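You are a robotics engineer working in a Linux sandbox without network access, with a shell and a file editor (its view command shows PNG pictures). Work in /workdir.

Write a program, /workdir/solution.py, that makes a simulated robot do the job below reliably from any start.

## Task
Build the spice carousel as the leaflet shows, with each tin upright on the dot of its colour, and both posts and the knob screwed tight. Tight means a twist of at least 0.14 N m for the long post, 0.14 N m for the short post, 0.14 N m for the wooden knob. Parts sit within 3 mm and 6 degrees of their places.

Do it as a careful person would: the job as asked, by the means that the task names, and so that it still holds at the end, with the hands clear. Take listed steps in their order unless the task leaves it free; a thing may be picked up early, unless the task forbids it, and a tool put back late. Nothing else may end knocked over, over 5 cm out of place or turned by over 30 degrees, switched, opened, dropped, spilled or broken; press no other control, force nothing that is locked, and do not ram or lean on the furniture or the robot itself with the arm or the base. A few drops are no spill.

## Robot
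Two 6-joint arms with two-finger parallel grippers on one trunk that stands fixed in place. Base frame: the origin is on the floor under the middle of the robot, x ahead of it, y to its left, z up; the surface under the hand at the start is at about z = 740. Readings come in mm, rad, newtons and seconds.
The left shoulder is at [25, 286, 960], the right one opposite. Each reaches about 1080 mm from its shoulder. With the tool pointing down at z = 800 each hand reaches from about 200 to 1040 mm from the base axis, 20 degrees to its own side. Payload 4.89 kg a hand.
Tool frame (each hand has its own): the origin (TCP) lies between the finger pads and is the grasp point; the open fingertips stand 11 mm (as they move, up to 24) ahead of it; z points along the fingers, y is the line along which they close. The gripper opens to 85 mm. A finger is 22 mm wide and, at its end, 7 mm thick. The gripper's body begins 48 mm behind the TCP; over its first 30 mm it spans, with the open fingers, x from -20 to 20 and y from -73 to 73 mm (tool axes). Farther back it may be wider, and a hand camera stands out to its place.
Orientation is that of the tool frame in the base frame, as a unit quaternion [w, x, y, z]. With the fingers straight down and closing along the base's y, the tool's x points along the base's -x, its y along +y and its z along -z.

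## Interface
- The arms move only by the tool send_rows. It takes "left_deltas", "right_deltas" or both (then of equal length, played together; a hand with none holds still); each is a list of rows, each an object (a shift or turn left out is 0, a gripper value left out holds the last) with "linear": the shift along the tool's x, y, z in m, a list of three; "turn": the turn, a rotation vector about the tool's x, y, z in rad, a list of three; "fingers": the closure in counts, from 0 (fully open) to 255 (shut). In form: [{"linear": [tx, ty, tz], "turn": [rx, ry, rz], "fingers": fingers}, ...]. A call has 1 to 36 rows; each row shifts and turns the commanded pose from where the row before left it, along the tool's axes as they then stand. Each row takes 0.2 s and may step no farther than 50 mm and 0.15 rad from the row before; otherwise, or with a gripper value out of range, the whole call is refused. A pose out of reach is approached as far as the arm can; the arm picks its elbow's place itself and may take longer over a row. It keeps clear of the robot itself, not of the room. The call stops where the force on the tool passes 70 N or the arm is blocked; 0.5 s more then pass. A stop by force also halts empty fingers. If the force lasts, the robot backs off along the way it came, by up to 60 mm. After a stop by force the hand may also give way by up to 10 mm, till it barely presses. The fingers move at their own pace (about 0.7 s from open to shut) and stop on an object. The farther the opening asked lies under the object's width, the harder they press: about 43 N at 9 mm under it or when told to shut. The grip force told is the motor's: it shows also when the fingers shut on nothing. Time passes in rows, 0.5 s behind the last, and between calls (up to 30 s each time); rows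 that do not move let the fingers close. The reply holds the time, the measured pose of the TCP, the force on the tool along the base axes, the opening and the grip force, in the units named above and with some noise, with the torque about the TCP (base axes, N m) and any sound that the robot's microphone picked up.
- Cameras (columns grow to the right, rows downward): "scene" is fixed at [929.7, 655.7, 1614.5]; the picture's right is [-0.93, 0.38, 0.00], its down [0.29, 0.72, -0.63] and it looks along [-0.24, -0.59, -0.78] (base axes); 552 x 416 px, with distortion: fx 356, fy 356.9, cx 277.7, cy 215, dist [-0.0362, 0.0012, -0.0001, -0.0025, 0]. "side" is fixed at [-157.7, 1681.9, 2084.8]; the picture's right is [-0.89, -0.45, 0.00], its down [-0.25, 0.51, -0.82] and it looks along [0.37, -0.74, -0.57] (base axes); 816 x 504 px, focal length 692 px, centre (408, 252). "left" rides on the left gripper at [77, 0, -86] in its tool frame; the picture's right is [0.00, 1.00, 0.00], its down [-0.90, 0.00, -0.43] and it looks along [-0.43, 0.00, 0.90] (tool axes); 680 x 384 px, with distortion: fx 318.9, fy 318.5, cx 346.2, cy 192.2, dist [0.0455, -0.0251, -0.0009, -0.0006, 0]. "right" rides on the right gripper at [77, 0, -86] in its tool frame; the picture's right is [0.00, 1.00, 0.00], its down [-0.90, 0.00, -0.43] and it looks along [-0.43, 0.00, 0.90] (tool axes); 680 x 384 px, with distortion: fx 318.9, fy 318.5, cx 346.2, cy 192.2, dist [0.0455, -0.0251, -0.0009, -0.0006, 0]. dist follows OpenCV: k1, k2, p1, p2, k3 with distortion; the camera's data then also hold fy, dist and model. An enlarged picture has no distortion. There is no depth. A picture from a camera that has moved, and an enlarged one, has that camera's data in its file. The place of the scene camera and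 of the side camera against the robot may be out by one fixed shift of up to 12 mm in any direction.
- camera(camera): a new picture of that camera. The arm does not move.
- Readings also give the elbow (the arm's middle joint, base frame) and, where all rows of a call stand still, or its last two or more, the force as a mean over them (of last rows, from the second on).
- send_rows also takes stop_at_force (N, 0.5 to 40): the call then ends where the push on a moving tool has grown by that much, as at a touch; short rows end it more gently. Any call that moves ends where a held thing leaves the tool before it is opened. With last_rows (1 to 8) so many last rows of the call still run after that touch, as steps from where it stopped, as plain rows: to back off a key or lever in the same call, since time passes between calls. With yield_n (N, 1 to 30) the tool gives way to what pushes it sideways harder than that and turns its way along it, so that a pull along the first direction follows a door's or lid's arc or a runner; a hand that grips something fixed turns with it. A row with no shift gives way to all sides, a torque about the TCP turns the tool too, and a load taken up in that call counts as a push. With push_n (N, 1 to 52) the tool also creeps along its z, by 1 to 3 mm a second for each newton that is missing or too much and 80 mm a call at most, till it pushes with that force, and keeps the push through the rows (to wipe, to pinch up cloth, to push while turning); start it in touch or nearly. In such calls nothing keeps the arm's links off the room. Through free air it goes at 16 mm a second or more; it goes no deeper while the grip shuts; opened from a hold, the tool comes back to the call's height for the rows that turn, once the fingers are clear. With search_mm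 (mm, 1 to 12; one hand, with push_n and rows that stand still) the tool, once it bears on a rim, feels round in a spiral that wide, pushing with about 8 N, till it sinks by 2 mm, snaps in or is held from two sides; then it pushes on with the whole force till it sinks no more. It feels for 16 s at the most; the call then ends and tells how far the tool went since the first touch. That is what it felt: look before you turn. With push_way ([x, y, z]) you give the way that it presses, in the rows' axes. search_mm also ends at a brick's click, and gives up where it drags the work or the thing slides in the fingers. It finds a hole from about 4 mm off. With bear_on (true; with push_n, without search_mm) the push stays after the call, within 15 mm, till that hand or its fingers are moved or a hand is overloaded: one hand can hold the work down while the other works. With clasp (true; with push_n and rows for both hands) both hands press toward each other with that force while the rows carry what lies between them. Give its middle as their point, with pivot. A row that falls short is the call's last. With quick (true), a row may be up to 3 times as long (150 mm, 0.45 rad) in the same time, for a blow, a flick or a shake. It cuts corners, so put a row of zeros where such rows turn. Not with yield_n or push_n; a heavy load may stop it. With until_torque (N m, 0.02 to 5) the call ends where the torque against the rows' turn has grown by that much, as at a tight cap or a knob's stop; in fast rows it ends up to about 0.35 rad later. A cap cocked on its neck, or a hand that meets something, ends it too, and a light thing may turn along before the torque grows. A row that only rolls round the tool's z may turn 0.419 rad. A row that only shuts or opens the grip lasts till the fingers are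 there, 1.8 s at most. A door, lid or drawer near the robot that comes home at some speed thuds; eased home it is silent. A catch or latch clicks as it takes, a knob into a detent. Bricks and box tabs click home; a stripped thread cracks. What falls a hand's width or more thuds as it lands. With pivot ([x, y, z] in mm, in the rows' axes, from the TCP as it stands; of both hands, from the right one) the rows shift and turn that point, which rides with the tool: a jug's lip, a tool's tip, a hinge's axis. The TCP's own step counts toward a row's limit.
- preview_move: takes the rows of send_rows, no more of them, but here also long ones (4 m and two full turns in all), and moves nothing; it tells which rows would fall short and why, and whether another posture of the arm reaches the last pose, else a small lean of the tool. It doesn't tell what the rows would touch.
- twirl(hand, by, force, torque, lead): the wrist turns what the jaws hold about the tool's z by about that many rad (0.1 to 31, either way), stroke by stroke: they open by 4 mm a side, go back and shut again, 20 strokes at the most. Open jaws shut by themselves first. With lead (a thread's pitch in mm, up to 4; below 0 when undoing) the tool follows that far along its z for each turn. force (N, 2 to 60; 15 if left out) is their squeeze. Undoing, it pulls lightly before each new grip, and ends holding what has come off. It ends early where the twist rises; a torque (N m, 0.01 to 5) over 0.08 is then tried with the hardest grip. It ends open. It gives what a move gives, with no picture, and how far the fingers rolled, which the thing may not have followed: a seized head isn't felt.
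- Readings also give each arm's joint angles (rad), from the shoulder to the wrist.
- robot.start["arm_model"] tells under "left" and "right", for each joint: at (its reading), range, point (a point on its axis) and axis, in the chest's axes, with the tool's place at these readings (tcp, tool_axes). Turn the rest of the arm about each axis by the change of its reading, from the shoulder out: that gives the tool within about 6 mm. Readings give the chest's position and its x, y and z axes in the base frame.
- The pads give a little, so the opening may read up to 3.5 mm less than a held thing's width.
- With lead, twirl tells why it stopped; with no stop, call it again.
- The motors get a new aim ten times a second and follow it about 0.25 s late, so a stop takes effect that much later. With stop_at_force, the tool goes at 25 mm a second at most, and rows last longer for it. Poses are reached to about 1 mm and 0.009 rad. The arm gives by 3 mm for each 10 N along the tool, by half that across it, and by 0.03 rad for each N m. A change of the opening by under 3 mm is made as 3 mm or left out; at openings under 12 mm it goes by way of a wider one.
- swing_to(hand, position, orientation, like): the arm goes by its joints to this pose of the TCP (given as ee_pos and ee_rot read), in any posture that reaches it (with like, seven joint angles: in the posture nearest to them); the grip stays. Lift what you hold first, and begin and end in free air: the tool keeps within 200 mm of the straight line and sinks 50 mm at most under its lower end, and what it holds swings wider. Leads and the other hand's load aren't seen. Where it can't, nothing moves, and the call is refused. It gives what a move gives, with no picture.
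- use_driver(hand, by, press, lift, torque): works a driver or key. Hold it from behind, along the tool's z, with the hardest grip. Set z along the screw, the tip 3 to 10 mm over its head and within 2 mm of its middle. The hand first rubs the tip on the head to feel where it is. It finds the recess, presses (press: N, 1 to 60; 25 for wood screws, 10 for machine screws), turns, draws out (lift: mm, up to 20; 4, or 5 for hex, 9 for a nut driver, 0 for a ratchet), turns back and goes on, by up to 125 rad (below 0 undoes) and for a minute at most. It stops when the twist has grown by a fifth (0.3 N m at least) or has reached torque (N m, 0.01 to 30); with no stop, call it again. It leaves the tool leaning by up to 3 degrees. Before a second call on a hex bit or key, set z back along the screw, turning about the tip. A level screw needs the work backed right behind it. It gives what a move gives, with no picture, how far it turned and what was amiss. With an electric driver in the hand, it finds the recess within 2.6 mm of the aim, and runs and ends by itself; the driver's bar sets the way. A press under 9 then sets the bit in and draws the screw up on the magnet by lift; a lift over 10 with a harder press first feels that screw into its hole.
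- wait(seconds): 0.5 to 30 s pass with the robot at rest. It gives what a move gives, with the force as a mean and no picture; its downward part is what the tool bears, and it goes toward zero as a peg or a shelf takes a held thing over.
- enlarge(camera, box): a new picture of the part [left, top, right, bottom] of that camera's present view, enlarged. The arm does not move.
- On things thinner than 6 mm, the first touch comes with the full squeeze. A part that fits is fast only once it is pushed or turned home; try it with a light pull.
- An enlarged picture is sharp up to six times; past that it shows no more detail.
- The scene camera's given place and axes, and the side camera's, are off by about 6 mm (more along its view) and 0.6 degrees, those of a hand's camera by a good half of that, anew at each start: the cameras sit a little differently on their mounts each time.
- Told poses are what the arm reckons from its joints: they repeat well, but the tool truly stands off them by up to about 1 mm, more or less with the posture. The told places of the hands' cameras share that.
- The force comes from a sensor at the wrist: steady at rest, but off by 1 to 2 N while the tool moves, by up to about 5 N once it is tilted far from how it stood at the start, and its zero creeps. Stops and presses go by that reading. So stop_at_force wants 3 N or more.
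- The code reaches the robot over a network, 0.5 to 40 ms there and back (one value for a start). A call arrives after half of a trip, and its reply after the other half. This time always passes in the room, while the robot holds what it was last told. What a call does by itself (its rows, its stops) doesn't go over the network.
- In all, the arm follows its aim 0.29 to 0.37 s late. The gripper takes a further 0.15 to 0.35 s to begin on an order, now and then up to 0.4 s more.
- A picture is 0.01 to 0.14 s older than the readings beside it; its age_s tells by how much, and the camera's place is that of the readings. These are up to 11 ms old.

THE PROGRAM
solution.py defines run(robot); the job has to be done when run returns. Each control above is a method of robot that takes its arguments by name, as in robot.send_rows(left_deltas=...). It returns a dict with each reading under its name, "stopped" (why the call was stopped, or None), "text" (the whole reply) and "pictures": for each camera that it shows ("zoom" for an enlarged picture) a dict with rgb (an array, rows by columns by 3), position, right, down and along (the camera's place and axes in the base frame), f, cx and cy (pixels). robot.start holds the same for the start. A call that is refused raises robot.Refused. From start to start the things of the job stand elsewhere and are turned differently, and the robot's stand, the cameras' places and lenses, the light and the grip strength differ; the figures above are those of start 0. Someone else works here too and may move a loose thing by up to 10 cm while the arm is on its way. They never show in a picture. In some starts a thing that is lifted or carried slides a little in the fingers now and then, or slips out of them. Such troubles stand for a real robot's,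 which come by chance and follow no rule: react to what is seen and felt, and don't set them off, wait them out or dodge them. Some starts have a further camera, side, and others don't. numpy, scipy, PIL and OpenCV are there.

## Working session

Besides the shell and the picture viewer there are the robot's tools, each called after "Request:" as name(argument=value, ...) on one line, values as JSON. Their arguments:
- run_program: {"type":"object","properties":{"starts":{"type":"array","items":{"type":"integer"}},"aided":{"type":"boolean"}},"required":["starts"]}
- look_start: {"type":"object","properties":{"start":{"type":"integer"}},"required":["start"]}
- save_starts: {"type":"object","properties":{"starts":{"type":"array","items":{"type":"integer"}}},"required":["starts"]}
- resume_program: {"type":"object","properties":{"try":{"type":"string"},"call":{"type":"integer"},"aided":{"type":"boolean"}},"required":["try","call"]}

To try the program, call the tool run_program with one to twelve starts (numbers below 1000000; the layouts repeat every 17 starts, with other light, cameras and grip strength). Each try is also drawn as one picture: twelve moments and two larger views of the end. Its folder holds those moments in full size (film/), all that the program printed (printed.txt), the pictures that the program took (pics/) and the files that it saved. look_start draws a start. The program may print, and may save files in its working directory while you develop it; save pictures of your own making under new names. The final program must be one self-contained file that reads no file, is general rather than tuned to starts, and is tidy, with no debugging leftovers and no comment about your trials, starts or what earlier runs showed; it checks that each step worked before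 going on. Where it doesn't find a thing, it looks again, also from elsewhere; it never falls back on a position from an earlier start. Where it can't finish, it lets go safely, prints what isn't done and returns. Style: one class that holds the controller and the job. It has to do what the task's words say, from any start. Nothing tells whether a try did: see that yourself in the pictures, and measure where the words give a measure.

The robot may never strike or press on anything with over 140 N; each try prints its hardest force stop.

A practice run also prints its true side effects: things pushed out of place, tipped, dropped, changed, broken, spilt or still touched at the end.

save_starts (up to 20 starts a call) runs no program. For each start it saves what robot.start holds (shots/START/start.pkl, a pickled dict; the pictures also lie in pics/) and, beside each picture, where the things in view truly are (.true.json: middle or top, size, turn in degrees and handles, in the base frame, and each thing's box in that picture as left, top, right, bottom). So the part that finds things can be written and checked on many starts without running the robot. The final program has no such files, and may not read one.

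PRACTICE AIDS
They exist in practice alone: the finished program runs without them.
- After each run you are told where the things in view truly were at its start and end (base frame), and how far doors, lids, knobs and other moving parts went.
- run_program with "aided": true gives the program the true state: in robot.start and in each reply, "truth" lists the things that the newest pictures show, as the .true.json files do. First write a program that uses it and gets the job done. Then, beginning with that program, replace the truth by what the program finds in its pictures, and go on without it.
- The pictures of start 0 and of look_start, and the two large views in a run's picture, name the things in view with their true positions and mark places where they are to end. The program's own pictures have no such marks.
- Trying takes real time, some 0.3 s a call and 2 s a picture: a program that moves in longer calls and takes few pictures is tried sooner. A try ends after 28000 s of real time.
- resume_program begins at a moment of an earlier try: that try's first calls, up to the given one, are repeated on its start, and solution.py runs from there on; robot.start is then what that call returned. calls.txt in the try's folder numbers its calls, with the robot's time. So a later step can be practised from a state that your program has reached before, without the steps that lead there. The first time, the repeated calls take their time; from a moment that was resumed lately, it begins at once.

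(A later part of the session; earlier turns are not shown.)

```bash
cd /workdir && cat src/a_geom.py src/b_vision.py
```

```text
"""Builds the spice carousel: finds the parts with the hand cameras, sets them upright, fits and screws them."""
from functools import lru_cache
from itertools import combinations, product

import cv2
import numpy as np
from scipy.optimize import linear_sum_assignment
from scipy.spatial.transform import Rotation


class Record:
    """A bundle of named values."""

    def __init__(self, **values):
        self.__dict__.update(values)


# Lengths are in mm and angles in rad. A part's frame lies in the middle of its underside, z pointing to its top.
X, Y, Z = np.eye(3)
DOWN = np.diag([-1.0, 1.0, -1.0])

# drums: (from z, to z, radius) of the cylinders that make up a part; rims: (radius, z) of its visible circles.
SHAPES = {
    'tin': Record(drums=[(0, 7, 21.9), (7, 56, 21.5), (56, 70, 21.9)], rims=[(21.9, 69.5), (21.9, 2.2)]),
    'ring': Record(drums=[(0, 12, 22)], rims=[(21.9, 11.7), (21.9, 0.4), (6.4, 10.5), (6.4, 1.5)]),
    'foot': Record(drums=[(0, 12, 80), (12, 18, 66), (18, 57, 6), (57, 69, 3.9)], rims=[(80, 12), (3.2, 69)]),
    'long post': Record(drums=[(0, 80, 12), (80, 119, 6), (119, 131, 3.9)],
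                        rims=[(11.7, 0.3), (4.6, 0), (12, 15), (11.9, 79.8), (3.2, 131)]),
    'short post': Record(drums=[(0, 60, 12), (60, 72, 3.9)], rims=[(11.7, 0.3), (4.6, 0), (12, 15), (11.9, 59.6), (3.2, 71.5)]),
    'knob': Record(drums=[(0, 15, 12), (15, 33, 18.6)], rims=[(11.6, 0.2), (4.6, 0), (18.3, 15.3), (18.2, 32.7)]),
    'large carrier': Record(drums=[(0, 4, 103.2), (4, 26, 15)], rims=[(103.2, 3.4), (15, 25.3), (6.35, 26)],
                            pitch=75.2, colours=('white', 'red', 'yellow', 'green', 'blue', 'orange', 'purple')),
    'small carrier': Record(drums=[(0, 4, 83.2), (4, 26, 15)], rims=[(83.2, 3.4), (15, 25.3), (6.35, 26)],
                            pitch=55.2, colours=('beige', 'pink', 'teal', 'brown', 'grey')),
    'carrier board': Record(drums=[], rims=[], size=(328, 339)),
    'tin board': Record(drums=[], rims=[], size=(300, 297)),
    'table edge': Record(drums=[], rims=[], size=(0, 600)),
    'leaflet': Record(drums=[], rims=[], size=(306, 422)),
}
# The tins' colours against the table's.
TINTS = {'white': (1.0, 1.04, 1.12), 'red': (0.84, 0.31, 0.33), 'yellow': (1.03, 0.9, 0.29), 'green': (0.31, 0.6, 0.37),
         'blue': (0.3, 0.47, 0.88), 'orange': (0.99, 0.56, 0.25), 'purple': (0.48, 0.34, 0.73), 'beige': (0.9, 0.84, 0.74),
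         'pink': (1.01, 0.67, 0.85), 'teal': (0.25, 0.62, 0.7), 'brown': (0.55, 0.43, 0.36), 'grey': (0.63, 0.66, 0.75)}
# What there is, in the order in which it is looked for.
STOCK = {'large carrier': 1, 'small carrier': 1, 'foot': 1, 'tin': 12, 'ring': 2, 'long post': 1, 'knob': 1, 'short post': 1}
# The leaflet's steps: the part, the part whose axis it shares or whose dot it stands on, and its seat's height above that.
STEPS = [('ring', 'foot', 18), ('large carrier', 'foot', 30), ('long post', 'large carrier', 27),
         *((colour, 'large carrier', 4.4) for colour in ('white', 'purple', 'orange', 'blue', 'green', 'yellow', 'red')),
         ('ring', 'large carrier', 107), ('small carrier', 'large carrier', 119), ('short post', 'small carrier', 27),
         *((colour, 'small carrier', 4.4) for colour in ('beige', 'grey', 'brown', 'teal', 'pink')),
         ('knob', 'small carrier', 87)]
# How a part is held: its width, the heights on its axis that the fingers may aim at, how far their tips may go past
# that, how far they may lean against the axis as it is fitted, and how far above its seat it first meets something.
HOLDS = {
    'tin': Record(width=43.8, heights=(55, 45, 35), bites=(13, 8), lean=30, entry=17),
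    'ring': Record(width=44, heights=(6,), bites=(3.5, 1), lean=15, entry=51),
    'large carrier': Record(width=30, heights=(18,), bites=(9, 5), lean=15, entry=39),
    'small carrier': Record(width=30, heights=(18,), bites=(9, 5, 2), lean=15, entry=39),
    'long post': Record(width=24, heights=(72, 55), bites=(8, 3), lean=0, entry=12),
    'short post': Record(width=24, heights=(45, 35), bites=(10, 6, 3, 0), lean=0, entry=12),
    'knob': Record(width=37.2, heights=(24,), bites=(8, 4, 0), lean=0, entry=12),
}
SCREWED = ('long post', 'short post', 'knob')
ROLLING = ('tin', 'long post', 'short post', 'knob')
CELL = 2.0
ROLL_LIMIT = 2.9
BOARD_HEIGHT = 9.0
PEGS = [(118.5, 101, BOARD_HEIGHT), (118.5, 1, BOARD_HEIGHT), (118.5, -99, BOARD_HEIGHT)]
WALL_GAP = 36.0
HANDS = ('right', 'left')
LEAFLET_SLOPE = np.array([0.5, 0.0, 0.866])
# Views of a board's surroundings: the target (ahead of its middle and inward), azimuth, zenith angle and distance.
TOUR = [(-200, -130, 0, 12, 390), (30, -140, 0, 15, 390), (-40, -60, -75, 28, 340), (130, 0, 0, 28, 370), (0, 40, 75, 28, 340),
        (40, 130, 0, 15, 390), (110, 280, 10, 30, 400), (-110, 280, 40, 22, 380), (-200, 100, 0, 12, 390)]
POCKET = Record(floor=4.4, top=20.5, inner=23.5, outer=26.6, dot=18.9)


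def unit(v):
    return v / np.maximum(np.linalg.norm(v, axis=-1, keepdims=True), 1e-9)


def turn(rotvec):
    return Rotation.from_rotvec(rotvec).as_matrix()


def rotvec(matrix):
    return Rotation.from_matrix(matrix).as_rotvec()


def swing(a, b):
    """The shortest rotation that takes direction a to direction b."""
    normal = np.cross(a, b)
    if np.linalg.norm(normal) < 1e-9:
        normal = np.cross(a, X if abs(a[0]) < 0.9 else Y)
    return turn(unit(normal) * angle(a, b))


def angle(a, b):
    return np.arctan2(np.linalg.norm(np.cross(a, b), axis=-1), np.sum(a * b, axis=-1))


def wrap(a):
    return (a + np.pi) % (2 * np.pi) - np.pi


def frame(rot, pos):
    """4 x 4 poses from rotations and positions; both may be stacks."""
    rot, pos = np.asarray(rot, float), np.asarray(pos, float)
    pose = np.zeros(np.broadcast_shapes(rot.shape[:-2], pos.shape[:-1]) + (4, 4))
    pose[..., :3, :3], pose[..., :3, 3], pose[..., 3, 3] = rot, pos, 1
    return pose


def shifted(pose, by):
    return frame(pose[..., :3, :3], pose[..., :3, 3] + by)


def apply(pose, points):
    return np.asarray(points, float) @ np.swapaxes(pose[..., :3, :3], -1, -2) + (
        pose[..., None, :3, 3] if np.ndim(points) > 1 else pose[..., :3, 3])


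def length(kind):
    return max((drum[1] for drum in SHAPES[kind].drums), default=0.0)


def girth(kind):
    return max(drum[2] for drum in SHAPES[kind].drums)


def is_round(kind):
    return kind in ROLLING + ('ring', 'foot')


def middle(part):
    return part.pose[:3, 3] + part.pose[:3, 2] * length(part.kind) / 2


def pockets(kind):
    """The middles of a carrier's dots in its own frame."""
    shape = SHAPES[kind]
    count = len(getattr(shape, 'colours', ()))
    return np.array([[shape.pitch * np.cos(a), shape.pitch * np.sin(a), POCKET.floor]
                     for a in np.arange(count) * 2 * np.pi / max(count, 1)]).reshape(-1, 3)


def drums(parts):
    """The cylinders of these parts as rows of base, axis, length and radius."""
    rows = []
    for part in parts:
        base, axis = part.pose[:3, 3], part.pose[:3, 2]
        rows += [[*(base + low * axis), *axis, high - low, radius] for low, high, radius in SHAPES[part.kind].drums]
        rows += [[*at, *axis, POCKET.top - POCKET.floor, POCKET.outer] for at in apply(part.pose, pockets(part.kind))]
    return np.array(rows, float).reshape(-1, 8)


def drums_hide(rows, points, eye, slack=0.6):
    """Which points lie behind one of the cylinders, seen from the eye."""
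    start, ray = points[:, None] - rows[:, :3], (eye - points)[:, None]
    along, rise = np.sum(start * rows[:, 3:6], -1), np.sum(ray * rows[:, 3:6], -1) + 1e-9
    a = np.sum(ray * ray, -1) - rise ** 2 + 1e-9
    b = np.sum(start * ray, -1) - along * rise
    root = np.sqrt(np.maximum(b * b - a * (np.sum(start * start, -1) - along ** 2 - (rows[:, 7] - slack) ** 2), 0))
    ends = (slack - along) / rise, (rows[:, 6] - slack - along) / rise
    enter = np.maximum(np.maximum((-b - root) / a, np.minimum(*ends)), 0)
    leave = np.minimum(np.minimum((-b + root) / a, np.maximum(*ends)), 1)
    return np.any(leave > enter, axis=1)


def box_hides(pose, low, high, points, eye):
    """Which points lie behind a box that spans low to high in the given frame."""
    start, end = apply(np.linalg.inv(pose), points), apply(np.linalg.inv(pose), eye)
    ends = (low - start) / (end - start + 1e-9), (high - start) / (end - start + 1e-9)
    return np.minimum(np.maximum(*ends).min(1), 1) > np.maximum(np.minimum(*ends).max(1), 0)


def fingertip(width):
    """How far the fingertips stand ahead of the TCP at this opening."""
    return np.sqrt(57.5 ** 2 - (width / 2 - 5.7) ** 2) - 33


def finger_boxes(width):
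    """Boxes (low, high) in the tool frame round the fingers and their links."""
    tip, half = fingertip(width), width / 2
    boxes = []
    for side in (-1, 1):
        for reach, thick, near, far in ((12.5, 14, -1.5, 38), (16, 36, 36, 110)):
            ys = sorted((side * (half - 0.5), side * (half + thick)))
            boxes.append((np.array([-reach, ys[0], tip - far]), np.array([reach, ys[1], tip - near])))
    return boxes


def circle(centre, radius, count):
    a = (np.arange(count) + 0.5) * 2 * np.pi / count
    out = np.stack([np.cos(a), np.sin(a), 0 * a], 1)
    return centre + radius * out, out[:, [1, 0, 2]] * [-1, 1, 0]


def line(start, end, step):
    start, end = np.asarray(start, float), np.asarray(end, float)
    count = max(int(np.linalg.norm(end - start) / step), 1)
    return start + (np.arange(count)[:, None] + 0.5) / count * (end - start), np.tile(unit(end - start), (count, 1))


def straight_edges(kind, step):
    """The straight edges of a board or of the leaflet and its panels, as points and tangents."""
    if not hasattr(SHAPES[kind], 'size'):
        return []
    deep, wide = SHAPES[kind].size
    if kind == 'table edge':
        return [line(-wide / 2 * Y, wide / 2 * Y, step)]
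    if kind == 'leaflet':
        rungs = [line(s * LEAFLET_SLOPE - 202 * Y, s * LEAFLET_SLOPE + 202 * Y, step) for s in (4, 11.5, 99, 187.5, 275, deep)]
        return rungs + [line(y * Y, y * Y + 275 * LEAFLET_SLOPE, step) for y in (-wide / 2, -202, -101, 0, 101, 202, wide / 2)]
    corners = [(x * deep / 2, y * wide / 2, BOARD_HEIGHT) for x, y in ((-1, -1), (1, -1), (1, 1), (-1, 1))]
    return [line(corners[i - 1], corners[i], step) for i in range(4)]


def outline(part, eye):
    """Points and tangents of a part's edges as seen from the eye, with the points at which to test their view."""
    shape, near = SHAPES[part.kind], apply(np.linalg.inv(part.pose), eye)
    pieces = [circle(z * Z, radius, int(np.clip(2 * radius, 10, 60))) for radius, z in shape.rims]
    pieces += straight_edges(part.kind, 12)
    away, toward = np.hypot(*near[:2]), unit(near * [1, 1, 0])
    for low, high, radius in shape.drums:
        if away > 1.5 * radius and (high - low) * away / np.linalg.norm(near) > 3:
            for side in (-1, 1):
                out = radius / away * toward + side * np.sqrt(1 - (radius / away) ** 2) * np.array([-toward[1], toward[0], 0])
                pieces.append(line(radius * out + low * Z, radius * out + high * Z, 3))
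    pieces = [(points, tangents, points) for points, tangents in pieces]
    if part.kind == 'ring':
        pieces[2:4] = [(points, tangents, points + lift * Z) for (points, tangents, _), lift in zip(pieces[2:4], (1.5, -1.5))]
    for centre in pockets(part.kind):
        points, tangents = circle(centre, POCKET.dot, 32)
        mouth = points + (near - points) * (POCKET.top - POCKET.floor) / (near[2] - POCKET.floor)
        seen = np.linalg.norm((mouth - centre)[:, :2], axis=1) < POCKET.inner - 1.5
        pieces.append((points[seen], tangents[seen], mouth[seen]))
    points, tangents, probes = (np.concatenate(column) for column in zip(*pieces))
    return apply(part.pose, points), tangents @ part.pose[:3, :3].T, apply(part.pose, probes)


def lowest(part):
    """The height of a part's lowest point."""
    axis = part.pose[:3, 2]
    return min(part.pose[2, 3] + z * axis[2] - radius * np.hypot(*axis[:2])
               for low, high, radius in SHAPES[part.kind].drums for z in (low, high))


def drum_distance(rows, points):
    """The distance of each point from each cylinder, below zero inside it."""
    along = points @ rows[:, 3:6].T - np.sum(rows[:, :3] * rows[:, 3:6], 1)
    square = np.sum(points * points, -1)[..., None] - 2 * points @ rows[:, :3].T + np.sum(rows[:, :3] ** 2, 1)
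    radial = np.sqrt(np.maximum(square - along ** 2, 0)) - rows[:, 7]
    axial = np.maximum(-along, along - rows[:, 6])
    return np.hypot(np.maximum(radial, 0), np.maximum(axial, 0)) + np.minimum(np.maximum(radial, axial), 0)


def spheres(part):
    """Spheres (rows of middle and radius) in a part's own frame that trace its surface."""
    rows = []
    for low, high, radius in SHAPES[part.kind].drums:
        ball = min(radius, (high - low) / 2, 6)
        for z in np.linspace(low + ball, high - ball, int((high - low) / 12) + 1):
            ring = circle(z * Z, radius - ball, int(np.clip((radius - ball) / 1.5, 1, 36)))[0]
            rows.append(np.column_stack([ring, np.full(len(ring), ball)]))
    rows += [[[*(at + 8 * Z), 8]] for centre in pockets(part.kind) for at in circle(centre, POCKET.outer - 8, 6)[0]]
    return np.concatenate(rows)


def overlap(a, b):
    """How deep two parts reach into one another."""
    if np.linalg.norm(middle(a) - middle(b)) > sum(girth(p.kind) + length(p.kind) / 2 for p in (a, b)):
        return -np.inf
    depths = []
    for one, other in ((a, b), (b, a)):
        balls = spheres(one)
        depths.append(np.max(balls[:, 3:] - drum_distance(drums([other]), apply(one.pose, balls[:, :3]))))
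    return max(depths)


def make_view(picture, tool, width, mount):
    """A picture with its camera; mount is the camera's correction (shift and turn), shared by all views of a hand."""
    axes = np.column_stack([picture['right'], picture['down'], picture['along']])
    rgb = picture['rgb'].astype(np.float32)
    smooth = cv2.GaussianBlur(np.sqrt(rgb + 12) * 22, (0, 0), 1.0)
    du, dv = (cv2.Sobel(smooth, cv2.CV_32F, *order, ksize=3, scale=1 / 8) for order in ((1, 0), (0, 1)))
    noise = max(0.35, float(np.percentile(np.sqrt(np.sum(du * du + dv * dv, 2)), 35)))
    uu, vv, uv = (np.sum(a * b, 2) for a, b in ((du, du), (dv, dv), (du, dv)))
    steep = np.sqrt(uu + vv)
    sharp = np.maximum(steep - np.sqrt(sum(np.sum(cv2.GaussianBlur(d, (0, 0), 3) ** 2, 2) for d in (du, dv))) - noise / 2, 0) ** 2
    sharp /= cv2.dilate(sharp, np.ones((3, 3))) + (noise + 0.6) ** 2
    grain = np.dstack([vv - uu, -2 * uv]) * (sharp / (uu + vv + 1e-6))[..., None]
    pixels = rgb[::4, ::4].reshape(-1, 3)
    low, high = np.percentile(pixels.min(1), (70, 92))
    white = pixels[(pixels.min(1) >= low) & (pixels.min(1) <= high)].mean(0)
    return Record(rgb=rgb, white=white, grain=grain, du=du, dv=dv, noise=noise, f=picture['f'], tool=tool, width=width, mount=mount,
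                  centre=np.array([picture['cx'], picture['cy']]) - 0.5, size=np.array(rgb.shape[1::-1]),
                  told=frame(Rotation.from_matrix(axes).as_matrix(), picture['position']))


def camera(view):
    return view.told @ frame(turn(view.mount[3:]), view.mount[:3])


def project(view, points):
    """Pixels and depths of points."""
    pose = camera(view)
    local = (points - pose[:3, 3]) @ pose[:3, :3]
    depth = np.maximum(local[..., 2], 1.0)
    return view.centre + view.f * local[..., :2] / depth[..., None], depth


def sample(image, pixels):
    """The image at pixels given as rows by columns by 2."""
    return cv2.remap(image, np.asarray(pixels, np.float32), None, cv2.INTER_LINEAR, borderMode=cv2.BORDER_CONSTANT)


def in_sight(view, points, blockers):
    """Which points lie in the picture and are hidden neither by the fingers nor by the cylinders."""
    pixels, eye = project(view, points)[0], camera(view)[:3, 3]
    seen = np.all((pixels > 3) & (pixels < view.size - 4), axis=1)
    for low, high in finger_boxes(view.width):
        seen &= ~box_hides(view.tool, low, high, points, eye)
    if len(blockers) and seen.any():
        seen[seen] = ~drums_hide(blockers, points[seen], eye)
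    return seen


def edges_of(part, view, others=()):
    """The visible edge points of a part with their pixels, their normals in the picture and their mm per pixel."""
    points, tangents, probes = outline(part, camera(view)[:3, 3])
    seen = in_sight(view, probes, drums([part, *(other for other in others if other is not part)]))
    points, tangents = points[seen], tangents[seen]
    pixels, depth = project(view, points)
    along = unit(project(view, points + 0.1 * tangents)[0] - pixels)
    return Record(points=points, tangents=tangents, pixels=pixels, normals=along[:, ::-1] * [1, -1], scale=depth / view.f)


def match(view, edges, span):
    """For each edge point the offset (pixels) to the likeliest edge within about span mm, and its strength (0 to 1)."""
    spread = np.maximum(span / edges.scale, 1.2)[:, None]
    reach = int(min(np.ceil(1.6 * spread.max()) + 1, 40))
    steps = np.arange(-reach, reach + 1)
    pixels = edges.pixels[:, None] + steps[:, None] * edges.normals[:, None]
    du, dv = sample(view.du, pixels), sample(view.dv, pixels)
    nu, nv = edges.normals[:, None, :1], edges.normals[:, None, 1:]
    across, along = np.linalg.norm(nu * du + nv * dv, axis=2), np.linalg.norm(nu * dv - nv * du, axis=2)
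    before, here, after = across[:, :-2], across[:, 1:-1], across[:, 2:]
    clean = np.maximum(here - 1.5 * along[:, 1:-1] - 0.5 * view.noise, 0) * (here >= before) * (here > after)
    strength = clean / (clean + 2 * view.noise)
    offset = steps[1:-1] + np.clip(0.5 * (before - after) / np.minimum(before - 2 * here + after, -1e-6), -0.5, 0.5)
    best = np.argmax(strength * clean ** 0.25 * np.exp(-0.5 * (offset / spread) ** 2), axis=1)[:, None]
    return np.take_along_axis(offset, best, 1)[:, 0], np.take_along_axis(strength, best, 1)[:, 0]


def fit(parts, views, spans, leeway, axes=np.eye(3), others=(), mount=None, joined=False):
    """Moves the parts till their edges lie on those in the views.

    spans: the search width (mm) of each round; leeway: how far a part may be off along and about the axes;
    mount: a camera correction to be fitted together with them; joined: they move as one body.
    """
    slots = [0 if joined else index for index in range(len(parts))]
    count = 6 * (slots[-1] + 1)
    prior = np.concatenate([np.tile(leeway, count // 6), [5, 5, 7, 0.012, 0.012, 0.012]]) ** -2.0
    moved = np.zeros(count + 6)
    moved[count:] = 0 if mount is None else mount
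    for span in spans:
        blocks, centres = [], [middle(part) for part in parts]
        for slot, part in zip(slots, parts):
            for view in views:
                edges = edges_of(part, view, others)
                if len(edges.points) < 6:
                    continue
                offset, strength = match(view, edges, span)
                eye = camera(view)
                local = (edges.points - eye[:3, 3]) @ eye[:3, :3]
                pull = np.column_stack([edges.normals, -np.sum(edges.normals * local[:, :2], 1) / local[:, 2]])
                world = pull @ eye[:3, :3].T
                rows = np.zeros((len(offset), count + 6))
                rows[:, 6 * slot:6 * slot + 6] = np.hstack([world @ axes, np.cross(edges.points - centres[slot], world) @ axes])
                if view.mount is mount:
                    rows[:, count:] = -np.hstack([pull, np.cross(local, pull)])
                blur = np.hypot(0.5 * edges.scale, 0.12)
                blocks.append((rows, offset * edges.scale, strength / blur ** 2 / 4, np.maximum(blur, span / 3)))
        if not blocks:
            return
        rows, miss, weight, width = (np.concatenate(column) for column in zip(*blocks))
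        step = np.zeros(count + 6)
        for tighten in (3.0, 1.5, 1.0):
            trust = weight / (1 + ((miss - rows @ step) / (tighten * width)) ** 2) ** 2
            step = np.linalg.solve(rows.T @ (rows * trust[:, None]) + np.diag(prior), rows.T @ (trust * miss) - prior * moved)
        moved += step
        for slot, part in zip(slots, parts):
            shift, twist = step[6 * slot:6 * slot + 6].reshape(2, 3)
            centre, spin = centres[slot], turn(axes @ twist)
            part.pose = frame(spin @ part.pose[:3, :3], centre + axes @ shift + spin @ (part.pose[:3, 3] - centre))
        if mount is not None:
            mount += step[count:]


def agreement(part, views, others=(), span=0.7):
    """How well (0 to 1) the views bear out a part's visible edges."""
    scores = [np.zeros(4)]
    for view in views:
        edges = edges_of(part, view, others)
        if len(edges.points) >= 6:
            offset, strength = match(view, edges, span)
            scores.append(strength * np.exp(-0.5 * (offset / np.maximum(span / edges.scale, 1.0)) ** 2))
    return float(np.concatenate(scores).mean())


def uncovered(view, things):
    """A mask of the pixels that show neither the fingers nor these things; of a board, only its edges count."""
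    hulls = [apply(view.tool, list(product(*zip(low, high)))) for low, high in finger_boxes(view.width)]
    for row in drums(things):
        rim = circle(0, row[7] + 2.5, 20)[0] @ swing(Z, row[3:6]).T + row[:3]
        hulls.append(np.vstack([rim - 2 * row[3:6], rim + (row[6] + 2) * row[3:6]]))
    for thing in things:
        edges = [apply(thing.pose, points) for points, _ in straight_edges(thing.kind, 6)]
        if thing.kind == 'leaflet':
            edges = [np.vstack(edges + [edge * [1, 1, 0] + thing.pose[2, 3] * Z for edge in edges])]
        if thing.kind == 'table edge':
            edges = [apply(thing.pose, lattice(X, Y, (500, 1000), 50) + 497 * X)]
        hulls += [np.vstack([edge + shift for shift in (3 * X, -3 * X, 3 * Y, -3 * Y, -BOARD_HEIGHT * Z)]) for edge in edges]
    mask = np.ones(view.rgb.shape[:2], np.float32)
    for hull in hulls:
        pixels, depth = project(view, hull)
        if np.any(depth > 10):
            cv2.fillConvexPoly(mask, cv2.convexHull(np.round(pixels[depth > 10]).astype(np.int32)), 0)
    return mask


@lru_cache(None)
def sketch(kind, polar):
    """A few points and tangents of a thing's edges in its own frame, as seen from so far off its axis toward its x."""
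    part = Record(kind=kind, pose=np.eye(4))
    eye = middle(part) + 350 * np.array([np.sin(polar), 0, np.cos(polar)])
    points, tangents, probes = outline(part, eye)
    seen = np.flatnonzero(~drums_hide(drums([part]), probes, eye))
    some = seen[np.linspace(0, len(seen) - 1, 40 if is_round(kind) else 80).astype(int)]
    return points[some].astype(np.float32), tangents[some].astype(np.float32)


def likeness(kind, views, poses, tolerance, others=()):
    """For each pose of a thing: how much its edges run along edges of the views that the other things do not explain."""
    total, count = np.zeros(len(poses)), np.full(len(poses), 0.7)
    for view in views:
        local = np.linalg.inv(camera(view)) @ poses
        centres = apply(local, length(kind) / 2 * Z)
        inside = np.all(np.abs(view.centre + view.f * centres[:, :2] / np.maximum(centres[:, 2:], 1) - view.size / 2)
                        < view.size / 2 + (10 if is_round(kind) else 200), axis=1)
        if not inside.any():
            continue
        free, blur = uncovered(view, others), max(tolerance * view.f / np.median(centres[inside, 2]), 0.7)
        field = cv2.GaussianBlur(view.grain * free[..., None], (0, 0), blur) * np.hypot(blur, 1.2)
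        field = np.dstack([field / np.sqrt(np.sum(field * field, 2, keepdims=True) + 0.4), free])
        polars = np.zeros(len(poses))
        if is_round(kind):
            eyes = -np.einsum('nij,ni->nj', local[:, :3, :3], centres)
            local[:, :3, :3] = local[:, :3, :3] @ turn(np.outer(np.arctan2(eyes[:, 1], eyes[:, 0]), Z))
            polars = np.round(angle(eyes, Z) / 0.25) * 0.25
        for polar in np.unique(polars[inside]):
            group = np.flatnonzero(inside & (polars == polar))
            for some in np.array_split(group, len(group) // 4000 + 1):
                rows = local[some, :3].astype(np.float32)
                (x, y, z), (dx, dy, dz) = (np.swapaxes(rows[:, :, :3], 0, 1) @ part.T for part in sketch(kind, polar))
                z = np.maximum(z + rows[:, 2, 3:], 1)
                u, v = (x + rows[:, 0, 3:]) / z, (y + rows[:, 1, 3:]) / z
                du, dv = dx - u * dz, dy - v * dz
                seen = sample(field, np.dstack([u, v]) * np.float32(view.f) + view.centre.astype(np.float32))
                total[some] += np.mean((seen[..., 0] * (du * du - dv * dv) + seen[..., 1] * 2 * du * dv) / (du * du + dv * dv + 0.05), 1)
                count[some] += np.sqrt(seen[..., 2].mean(1))
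    return total / count


def search(part, views, poses, tolerance, others=()):
    """Moves a part to the likeliest of these poses."""
    part.pose = poses[np.argmax(likeness(part.kind, views, poses, tolerance, others))]


def variations(part, shifts, turns):
    """The poses of a part under every combination of these shifts and of these turns about its middle."""
    spins, centre = turn(np.reshape(turns, (-1, 3))), middle(part)
    turned = frame(spins @ part.pose[:3, :3], centre + spins @ (part.pose[:3, 3] - centre))
    return shifted(turned[:, None], np.reshape(shifts, (1, -1, 3))).reshape(-1, 4, 4)


def lattice(first, second, reach, step):
    """Shifts on a grid along two directions; reach gives how far it goes either way along each."""
    a, b = (step * np.arange(-(r // step), r // step + 1) for r in reach)
    return (a[:, None, None] * first + b[None, :, None] * second).reshape(-1, 3)
```

```bash
cd /workdir && cat src/c_detect.py src/d_arm.py
```

```text
def stances(kind):
    """The ways in which a part may rest: its poses with its middle over the origin."""
    if not is_round(kind):
        return frame(turn(np.outer(np.arange(0, 2 * np.pi / len(pockets(kind)), 0.15), Z)), 0 * Z)
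    rots = [np.eye(3)]
    if kind in ROLLING:
        yaws = np.arange(0, np.pi if kind == 'tin' else 2 * np.pi, np.pi / (18 if kind == 'long post' else 12))
        rots += [turn(yaw * Z) @ turn((np.pi / 2 + tilt) * Y) for yaw in yaws for tilt in ((0,) if length(kind) > 100 else (-0.3, 0, 0.3))]
    return frame(rots, -length(kind) / 2 * np.array(rots)[:, :, 2])


def ground_height(fixtures, points):
    """The height of the table or the board under these points."""
    on_board = [np.all(np.abs((points - board.pose[:3, 3]) @ board.pose[:3, :2]) < np.array(SHAPES[board.kind].size) / 2, -1)
                for board in fixtures[:2]]
    return fixtures[0].pose[2, 3] + BOARD_HEIGHT * np.any(on_board, 0)


def rested(kind, poses, fixtures):
    """The poses raised or lowered till the part just touches the table or a board."""
    axis = poses[:, :3, 2]
    down = unit(axis * axis[:, 2:] - Z + 1e-6 * X)
    gaps = []
    for (low, high, radius), out in product(SHAPES[kind].drums, (down, 0 * down, -down)):
        for z in np.linspace(low, high, int((high - low) / 15) + 2):
            points = poses[:, :3, 3] + z * axis + radius * out
            gaps.append(points[:, 2] - ground_height(fixtures, points))
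    return shifted(poses, -np.outer(np.min(gaps, 0), Z))


def busy_spots(kind, views, spots, known):
    """Those spots round which most views show edges that the known things do not explain."""
    total, count = np.zeros(len(spots)), np.full(len(spots), 0.3)
    for view in views:
        free = uncovered(view, known)
        pixels, depth = project(view, spots + min(girth(kind), length(kind) / 2) * Z)
        size = int(2.6 * girth(kind) * view.f / np.median(depth)) + 3
        edges = cv2.blur((np.linalg.norm(view.grain, axis=2) > 0.5) * free, (size, size)) * size
        seen = sample(np.dstack([np.minimum(edges, 1.5) * free, free]), pixels[:, None])[:, 0]
        total, count = total + seen[:, 0], count + seen[:, 1]
    return spots[total > 0.9 * count]


def peaks(kind, poses, scores, count, apart, parallel):
    """Parts at the best poses that lie so far apart, or whose axes have less than this dot product."""
    found, centres, scores = [], apply(poses, length(kind) / 2 * Z), scores.copy()
    while len(found) < count and scores.max(initial=0) > 0:
        best = np.argmax(scores)
        found.append(Record(kind=kind, pose=poses[best], score=scores[best]))
        dots = poses[:, :3, 2] @ poses[best, :3, 2]
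        scores[((dots if parallel > 0.9 else np.abs(dots)) > parallel) & (np.linalg.norm(centres - centres[best], axis=1) < apart)] = 0
    return found


def guesses(kind, views, spots, known, fixtures, count):
    """So many distinct parts of this kind that may rest on the spots, the likeliest first."""
    spots = busy_spots(kind, views, spots, known + fixtures)
    spots = spots[np.all(drum_distance(drums(known), spots + 4 * Z) > 0.4 * girth(kind), axis=1)]
    poses = rested(kind, shifted(stances(kind)[:, None], spots).reshape(-1, 4, 4), fixtures)
    return peaks(kind, poses, likeness(kind, views, poses, 3.5, known + fixtures), count, min(girth(kind) + 2, 25), 0.7)


def home_in(part, views, known, fixtures, spans):
    """Takes a rough guess of a loose part to the pose that fits best; a lying part may rest aslant and either way round."""
    axis, lying = part.pose[:3, 2], abs(part.pose[2, 2]) < 0.8
    if lying:
        side = unit(np.cross(Z, axis))
        turns = lattice(side, Z, (0.41, 0.31), 0.1) + np.arcsin(axis[2]) * side
        ways = [variations(way, lattice(np.cross(side, Z), side, (15, 9), 3), turns) for way in (part, reversed_part(part))]
    else:
        turns = lattice(X, Y, (0.3, 0.3), 0.1) + rotvec(swing(axis, np.sign(axis[2]) * Z))
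        ways = [variations(part, lattice(X, Y, (4, 4), 2), turns if is_round(part.kind) else np.outer(np.arange(-3, 4) / 30, Z))]
    poses = rested(part.kind, np.concatenate(ways), fixtures)
    tries = peaks(part.kind, poses, likeness(part.kind, views, poses, 1.8, known + fixtures), 10 if lying else 1, 5, 0.98)
    for attempt in tries:
        fit([attempt], views, spans, (3, 3, 2, 0.07, 0.07, 0.07), others=known)
        attempt.score = agreement(attempt, views, known, spans[-1])
    best = max(tries, key=lambda attempt: attempt.score, default=Record(pose=part.pose, score=0))
    part.pose, part.score = best.pose, best.score


def reversed_part(part):
    """The part with its ends swapped."""
    body = max(high for _, high, radius in SHAPES[part.kind].drums if radius > 9)
    return Record(kind=part.kind, pose=part.pose @ frame(turn(np.pi * X), body * Z))


def find_boards(views, area, level):
    """The two boards, as the rectangles of their sizes that are much browner just inside than just outside."""
    cell = 2 * CELL
    xs, ys = np.arange(area[0], area[1], cell), np.arange(area[2], area[3], cell)
    points = np.stack(np.meshgrid(xs, ys, [level + BOARD_HEIGHT], indexing='ij'), -1)[:, :, 0]
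    brown = known = 0
    for view in views:
        rgb = sample(view.rgb / view.white, project(view, points)[0])
        seen = in_sight(view, points.reshape(-1, 3), ()).reshape(points.shape[:2]) & (rgb.max(-1) > 0.35)
        brown, known = brown + seen * np.clip((rgb[..., 0] - rgb[..., 2]) / (rgb[..., 0] + rgb[..., 2] + 0.3), 0, 0.2), known + seen
    brown, known = (brown / np.maximum(known, 1)).astype(np.float32), (known > 0).astype(np.float32)
    grid = np.stack(np.meshgrid(*[cell * np.arange(-60, 61)] * 2, [0], indexing='ij'), -1)[:, :, 0]
    yaws, kinds, scores = np.radians(np.arange(-9, 10, 3)), ('carrier board', 'tin board'), []
    for kind, yaw in product(kinds, yaws):
        out = np.max(np.abs(grid @ turn(yaw * Z))[..., :2] - np.array(SHAPES[kind].size) / 2, -1)
        means = []
        for band in ((out < -2) & (out > -16), (out > 2) & (out < 16)):
            total, share = (cv2.filter2D(image, -1, band / band.sum(), borderType=cv2.BORDER_CONSTANT) for image in (brown, known))
            means.append(total / np.maximum(share, 0.6))
        scores.append(means[0] - means[1])
    scores, points = np.reshape(scores, (2, len(yaws), -1)), points.reshape(-1, 3)
    first = points[scores.max((0, 1)).argmax()]
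    near = np.linalg.norm(points - first, axis=1) < 280
    scores = max((scores * np.array(sides)[:, None] for sides in ((near, ~near), (~near, near))), key=lambda s: s.max((1, 2)).sum())
    boards = []
    for kind, score in zip(kinds, scores):
        yaw, at = np.unravel_index(score.argmax(), score.shape)
        if score.max() > 0.04:
            boards.append(Record(kind=kind, pose=frame(turn(yaws[yaw] * Z), points[at] - BOARD_HEIGHT * Z)))
    return boards


def shade(views, points, normals, blockers):
    """The usual colour of these surface points against the table's."""
    samples = [np.zeros((0, 3))]
    for view in views:
        seen = in_sight(view, points, blockers) & (np.sum(unit(camera(view)[:3, 3] - points) * normals, 1) > 0.7)
        if seen.any():
            samples.append(sample(view.rgb, project(view, points[seen])[0][None])[0] / view.white)
    samples = np.concatenate(samples)
    return np.median(samples, 0) if len(samples) > 3 else np.full(3, np.nan)


def tin_shade(tin, views, others):
    """The colour of a tin where it faces upward, clear of its label."""
    rim = circle(0, 1, 16)[0]
    points = apply(tin.pose, np.vstack([22 * rim + 11 * Z, 22 * rim + 59 * Z, 12 * rim, 12 * rim + 70 * Z]))
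    normals = np.vstack([rim, rim, 0 * rim - Z, 0 * rim + Z]) @ tin.pose[:3, :3].T
    up = normals[:, 2] > 0.6
    return shade(views, points[up], normals[up], drums(other for other in others if other is not tin))


def colour_gap(seen, colour):
    """How unlike a shade is to one of the tins' colours; brightness counts for little."""
    ratio = np.log((seen + 0.08) / (np.array(TINTS[colour]) + 0.08))
    return np.nan_to_num(np.linalg.norm(ratio - 0.5 * ratio.mean()), nan=0.5)


def dot_gaps(carrier, tins, views):
    """For each pocket of a carrier: how unlike its dot, or the top of the tin in it, is to the colour that belongs there."""
    gaps, filled = [], [tin.name for tin in tins]
    for colour, centre in zip(SHAPES[carrier.kind].colours, apply(carrier.pose, pockets(carrier.kind))):
        points = circle(centre + length('tin') * (colour in filled) * Z, 8, 8)[0]
        gaps.append(colour_gap(shade(views, points, Z, drums(tins)), colour))
    return np.array(gaps)


def carry(parts, move):
    for part in parts:
        part.pose = move @ part.pose


def about(pose, by):
    """The move that turns things by an angle about the z axis of a pose."""
    return pose @ frame(turn(by * Z), 0 * Z) @ np.linalg.inv(pose)


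def match_dots(carrier, tins, views):
    """Turns a carrier with its tins by whole pockets till the colours are where the views show them."""
    count, gaps = len(pockets(carrier.kind)), []
    move = about(carrier.pose, 2 * np.pi / count)
    for _ in range(count):
        gaps.append(np.sum(dot_gaps(carrier, tins, views)))
        carry([carrier, *tins], move)
    carry([carrier, *tins], np.linalg.matrix_power(move, int(np.argmin(gaps))))


def levelled(part):
    """A part's pose with its axis set vertical."""
    axis = part.pose[:3, 2]
    return variations(part, 0 * Z, rotvec(swing(axis, np.sign(axis[2]) * Z)))[0]


def lid_lead(tin, views, others):
    return 0


def title(name):
    return name + ' tin' if name in TINTS else name


def arm_geometry(model, chest):
    """Link lengths and offsets of an arm from its joint axes."""
    point, across, along = np.array(model['point']), np.array(model['axis'][1]), np.array(model['tool_axes'])[2]
    hand = (np.array(model['tcp']) - point[5]) @ along
    wrist = np.array(model['tcp']) - hand * along
    upper, fore, knuckle = (np.linalg.norm(np.cross(link, across))
                            for link in (point[3] - point[1], point[4] - point[3], wrist - point[4]))
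    return Record(base=point[0] + chest, hand=hand, side=(wrist - point[0]) @ across, upper=upper, fore=fore, knuckle=knuckle)


def wrist_axes(arm, position, along):
    """The wrist's middle, the common axis of the arm's bending joints and the axis of the last but one joint."""
    wrist = position - arm.hand * along
    offset = wrist - arm.base
    radius = np.maximum(np.hypot(offset[..., 0], offset[..., 1]), abs(arm.side) + 1)
    heading = np.arctan2(offset[..., 1], offset[..., 0]) - np.arcsin(arm.side / radius)
    across = np.stack([-np.sin(heading), np.cos(heading), 0 * heading], -1)
    return wrist, across, unit(np.cross(along, across))


def posture(arm, tools):
    """For tool poses: whether the arm reaches them with room to spare, the wrist's roll, and spheres round its links."""
    along = tools[..., :3, 2]
    wrist, across, outward = wrist_axes(arm, tools[..., :3, 3], along)
    knuckle = wrist - arm.knuckle * outward
    tip = knuckle - arm.side * across
    span = np.linalg.norm(tip - arm.base, axis=-1, keepdims=True)
    run = (arm.upper ** 2 - arm.fore ** 2 + span ** 2) / (2 * span)
    ahead = (tip - arm.base) / span
    elbow = arm.base + run * ahead + np.sqrt(np.maximum(arm.upper ** 2 - run ** 2, 0)) * np.cross(ahead, across)
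    roll = np.arctan2(np.sum(np.cross(tools[..., :3, 0], outward) * along, -1), -np.sum(outward * tools[..., :3, 0], -1))
    spare = np.minimum(arm.upper + arm.fore - 9 - span[..., 0], np.sum((tip - arm.base) * np.cross(across, Z), -1) - 130)
    reached = (spare > 0) & (np.abs(roll) < ROLL_LIMIT) & (np.abs(np.sum(along * across, -1)) < 0.92)
    joints = [wrist, knuckle, tip] + [tip + share * (elbow - tip) for share in (0.18, 0.36, 0.54, 0.75, 1.0)]
    return Record(reached=reached, spare=spare, roll=roll, links=np.stack(joints, -2))


def tool_pose(arm, position, along, roll):
    """Tool poses from their positions, their pointing directions and the wrist's roll."""
    outward = wrist_axes(arm, position, along)[2]
    roll = np.asarray(roll)[..., None]
    x = -outward * np.cos(roll) - np.cross(along, outward) * np.sin(roll)
    return frame(np.stack([x, np.cross(along, x), along + 0 * x], -1), position)


def leg(arm, start, end, step):
    """Poses from start to end in a straight line that begins and ends gently and keeps the wrist within its range."""
    rolls = posture(arm, np.array([start, end])).roll
    bend = rotvec(swing(start[:3, 2], end[:3, 2]))
    size = max(np.linalg.norm(end[:3, 3] - start[:3, 3]) / step, (abs(rolls[1] - rolls[0]) + np.linalg.norm(bend)) / 0.11)
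    count = int(size) + 1
    pace = np.minimum(np.minimum(np.arange(count + 2) + 1, np.arange(count + 2)[::-1] + 1), 3) if size > 1.5 else np.ones(count)
    share = np.cumsum(pace) / pace.sum()
    return tool_pose(arm, start[:3, 3] + share[:, None] * (end[:3, 3] - start[:3, 3]),
                     turn(share[:, None] * bend) @ start[:3, 2], rolls[0] + share * (rolls[1] - rolls[0]))


def hand_spheres(width, tip):
    """Spheres (rows of middle and radius) in the tool frame that trace the fingers, the gripper and its camera."""
    rows = []
    for side in (-1, 1):
        for back, thick in ((0, 7), (4, 9.5), (9, 11.5), (16, 12.5), (26, 13), (37, 14)):
            rows += [(x, side * (width / 2 + y), tip - back, 0)
                     for x in np.linspace(-11, 11, 5 if back < 10 else 3) for y in (0, thick)]
        outer = 60 + width * 0.15
        for y, z in ((width / 2 + 9, tip - 48), (width / 2 + 23, tip - 56), ((width / 2 + 13 + outer) / 2, tip - 74),
                     (outer - 9, -78), (width / 4 + 12, -52), (36, -85)):
            rows += [(x, side * y, z, 10) for x in (-8, 8)]
    rows += [(x, y, -58, 10) for x in (-9, 9) for y in (-12, 0, 12)] + [(0, 0, -85, 24)]
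    rows += [(20 * np.cos(a), 20 * np.sin(a), -120, 20) for a in np.arange(8) * np.pi / 4]
    rows += [(0, 0, z, 42) for z in (-150, -190)]
    rows += [(-46, y, z, 14) for y in (-9, 9) for z in (-102, -124)] + [(85, y, -105, 22) for y in (-8, 8)] + [(55, 0, -125, 12)]
    return np.array(rows, float)


def box_distance(points, low, high):
    out = np.maximum(low - points, points - high)
    return np.linalg.norm(np.maximum(out, 0), axis=-1) + np.minimum(out.max(-1), 0)


def ground_distance(fixtures, level, points):
    """The distance of points from the table and the boards."""
    distance = points[..., 2] - level
    for board in fixtures:
        if 'board' in board.kind:
            half = np.array([*SHAPES[board.kind].size, 2 * BOARD_HEIGHT]) / 2
            distance = np.minimum(distance, box_distance(apply(np.linalg.inv(board.pose), points), -half, half))
    return distance


def thing_distance(fixtures, rows, points):
    """The distance of points from cylinders, from the pegs, from the leaflet and from the wall behind it."""
    distance = np.full(points.shape[:-1], 80.0)
    for fixture in fixtures:
        if fixture.kind == 'tin board':
            rows = np.vstack([rows] + [[*at, *Z, 13, 3.5] for at in apply(fixture.pose, PEGS)])
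        if fixture.kind == 'leaflet':
            local, (slope, wide) = apply(np.linalg.inv(fixture.pose), points), SHAPES['leaflet'].size
            top = slope * LEAFLET_SLOPE
            outside = [local @ np.cross(LEAFLET_SLOPE, Y), np.abs(local[..., 1]) - wide / 2, local[..., 2] - top[2]]
            distance = np.minimum(distance, np.minimum(np.max(outside, 0), top[0] + WALL_GAP - local[..., 0]) - 2)
    flat = points.reshape(-1, 3)
    reach = rows[:, 6:7] + rows[:, 7:] + 80
    rows = rows[np.all((rows[:, :3] > flat.min(0) - reach) & (rows[:, :3] < flat.max(0) + reach), axis=1)]
    if len(rows):
        distance = np.minimum(distance, drum_distance(rows, points).min(-1))
    return distance


@lru_cache(None)
def grips(kind):
    """The ways of holding a part, as tool poses in its frame, the best first: across its axis, or by its two ends."""
    hold, options = HOLDS[kind], []
    leans = (0, 15, 30, 45, 60, 72, 90, 120, 135) if kind in ROLLING else (0, 15)
    for lean, (i, height), (j, bite) in product(leans, enumerate(hold.heights), enumerate(hold.bites)):
        for sign in (1, -1) if lean else (1,):
            rot = turn(np.radians(sign * lean) * Y) @ DOWN
            if lean > 30 or i == 0:
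                options.append(Record(pose=frame(rot, height * Z + (bite - fingertip(hold.width)) * rot[:, 2]), width=hold.width,
                                      lean=lean, cost=min(lean, 45) / 30 + 0.4 * abs(i - (lean > 30)) + 0.5 * j, name=(sign * lean, height, bite)))
    if kind in ROLLING and length(kind) < 75:
        for side, bite in product((1, -1), (7, 4)):
            rot = np.column_stack([side * Y, side * Z, X])
            options.append(Record(pose=frame(rot, length(kind) / 2 * Z + (bite - fingertip(length(kind))) * X), width=length(kind),
                                  lean=90, cost=5 - bite / 4, name=('ends', bite)))
    return sorted(options, key=lambda grip: grip.cost)


def lying(kind, yaw):
    """The pose of a part that lies with its middle over the origin and its top toward an azimuth."""
    rot = turn(yaw * Z) @ turn((np.pi / 2 - (0.4 if kind == 'knob' else 0)) * Y)
    return frame(rot, -length(kind) / 2 * rot[:, 2])
```

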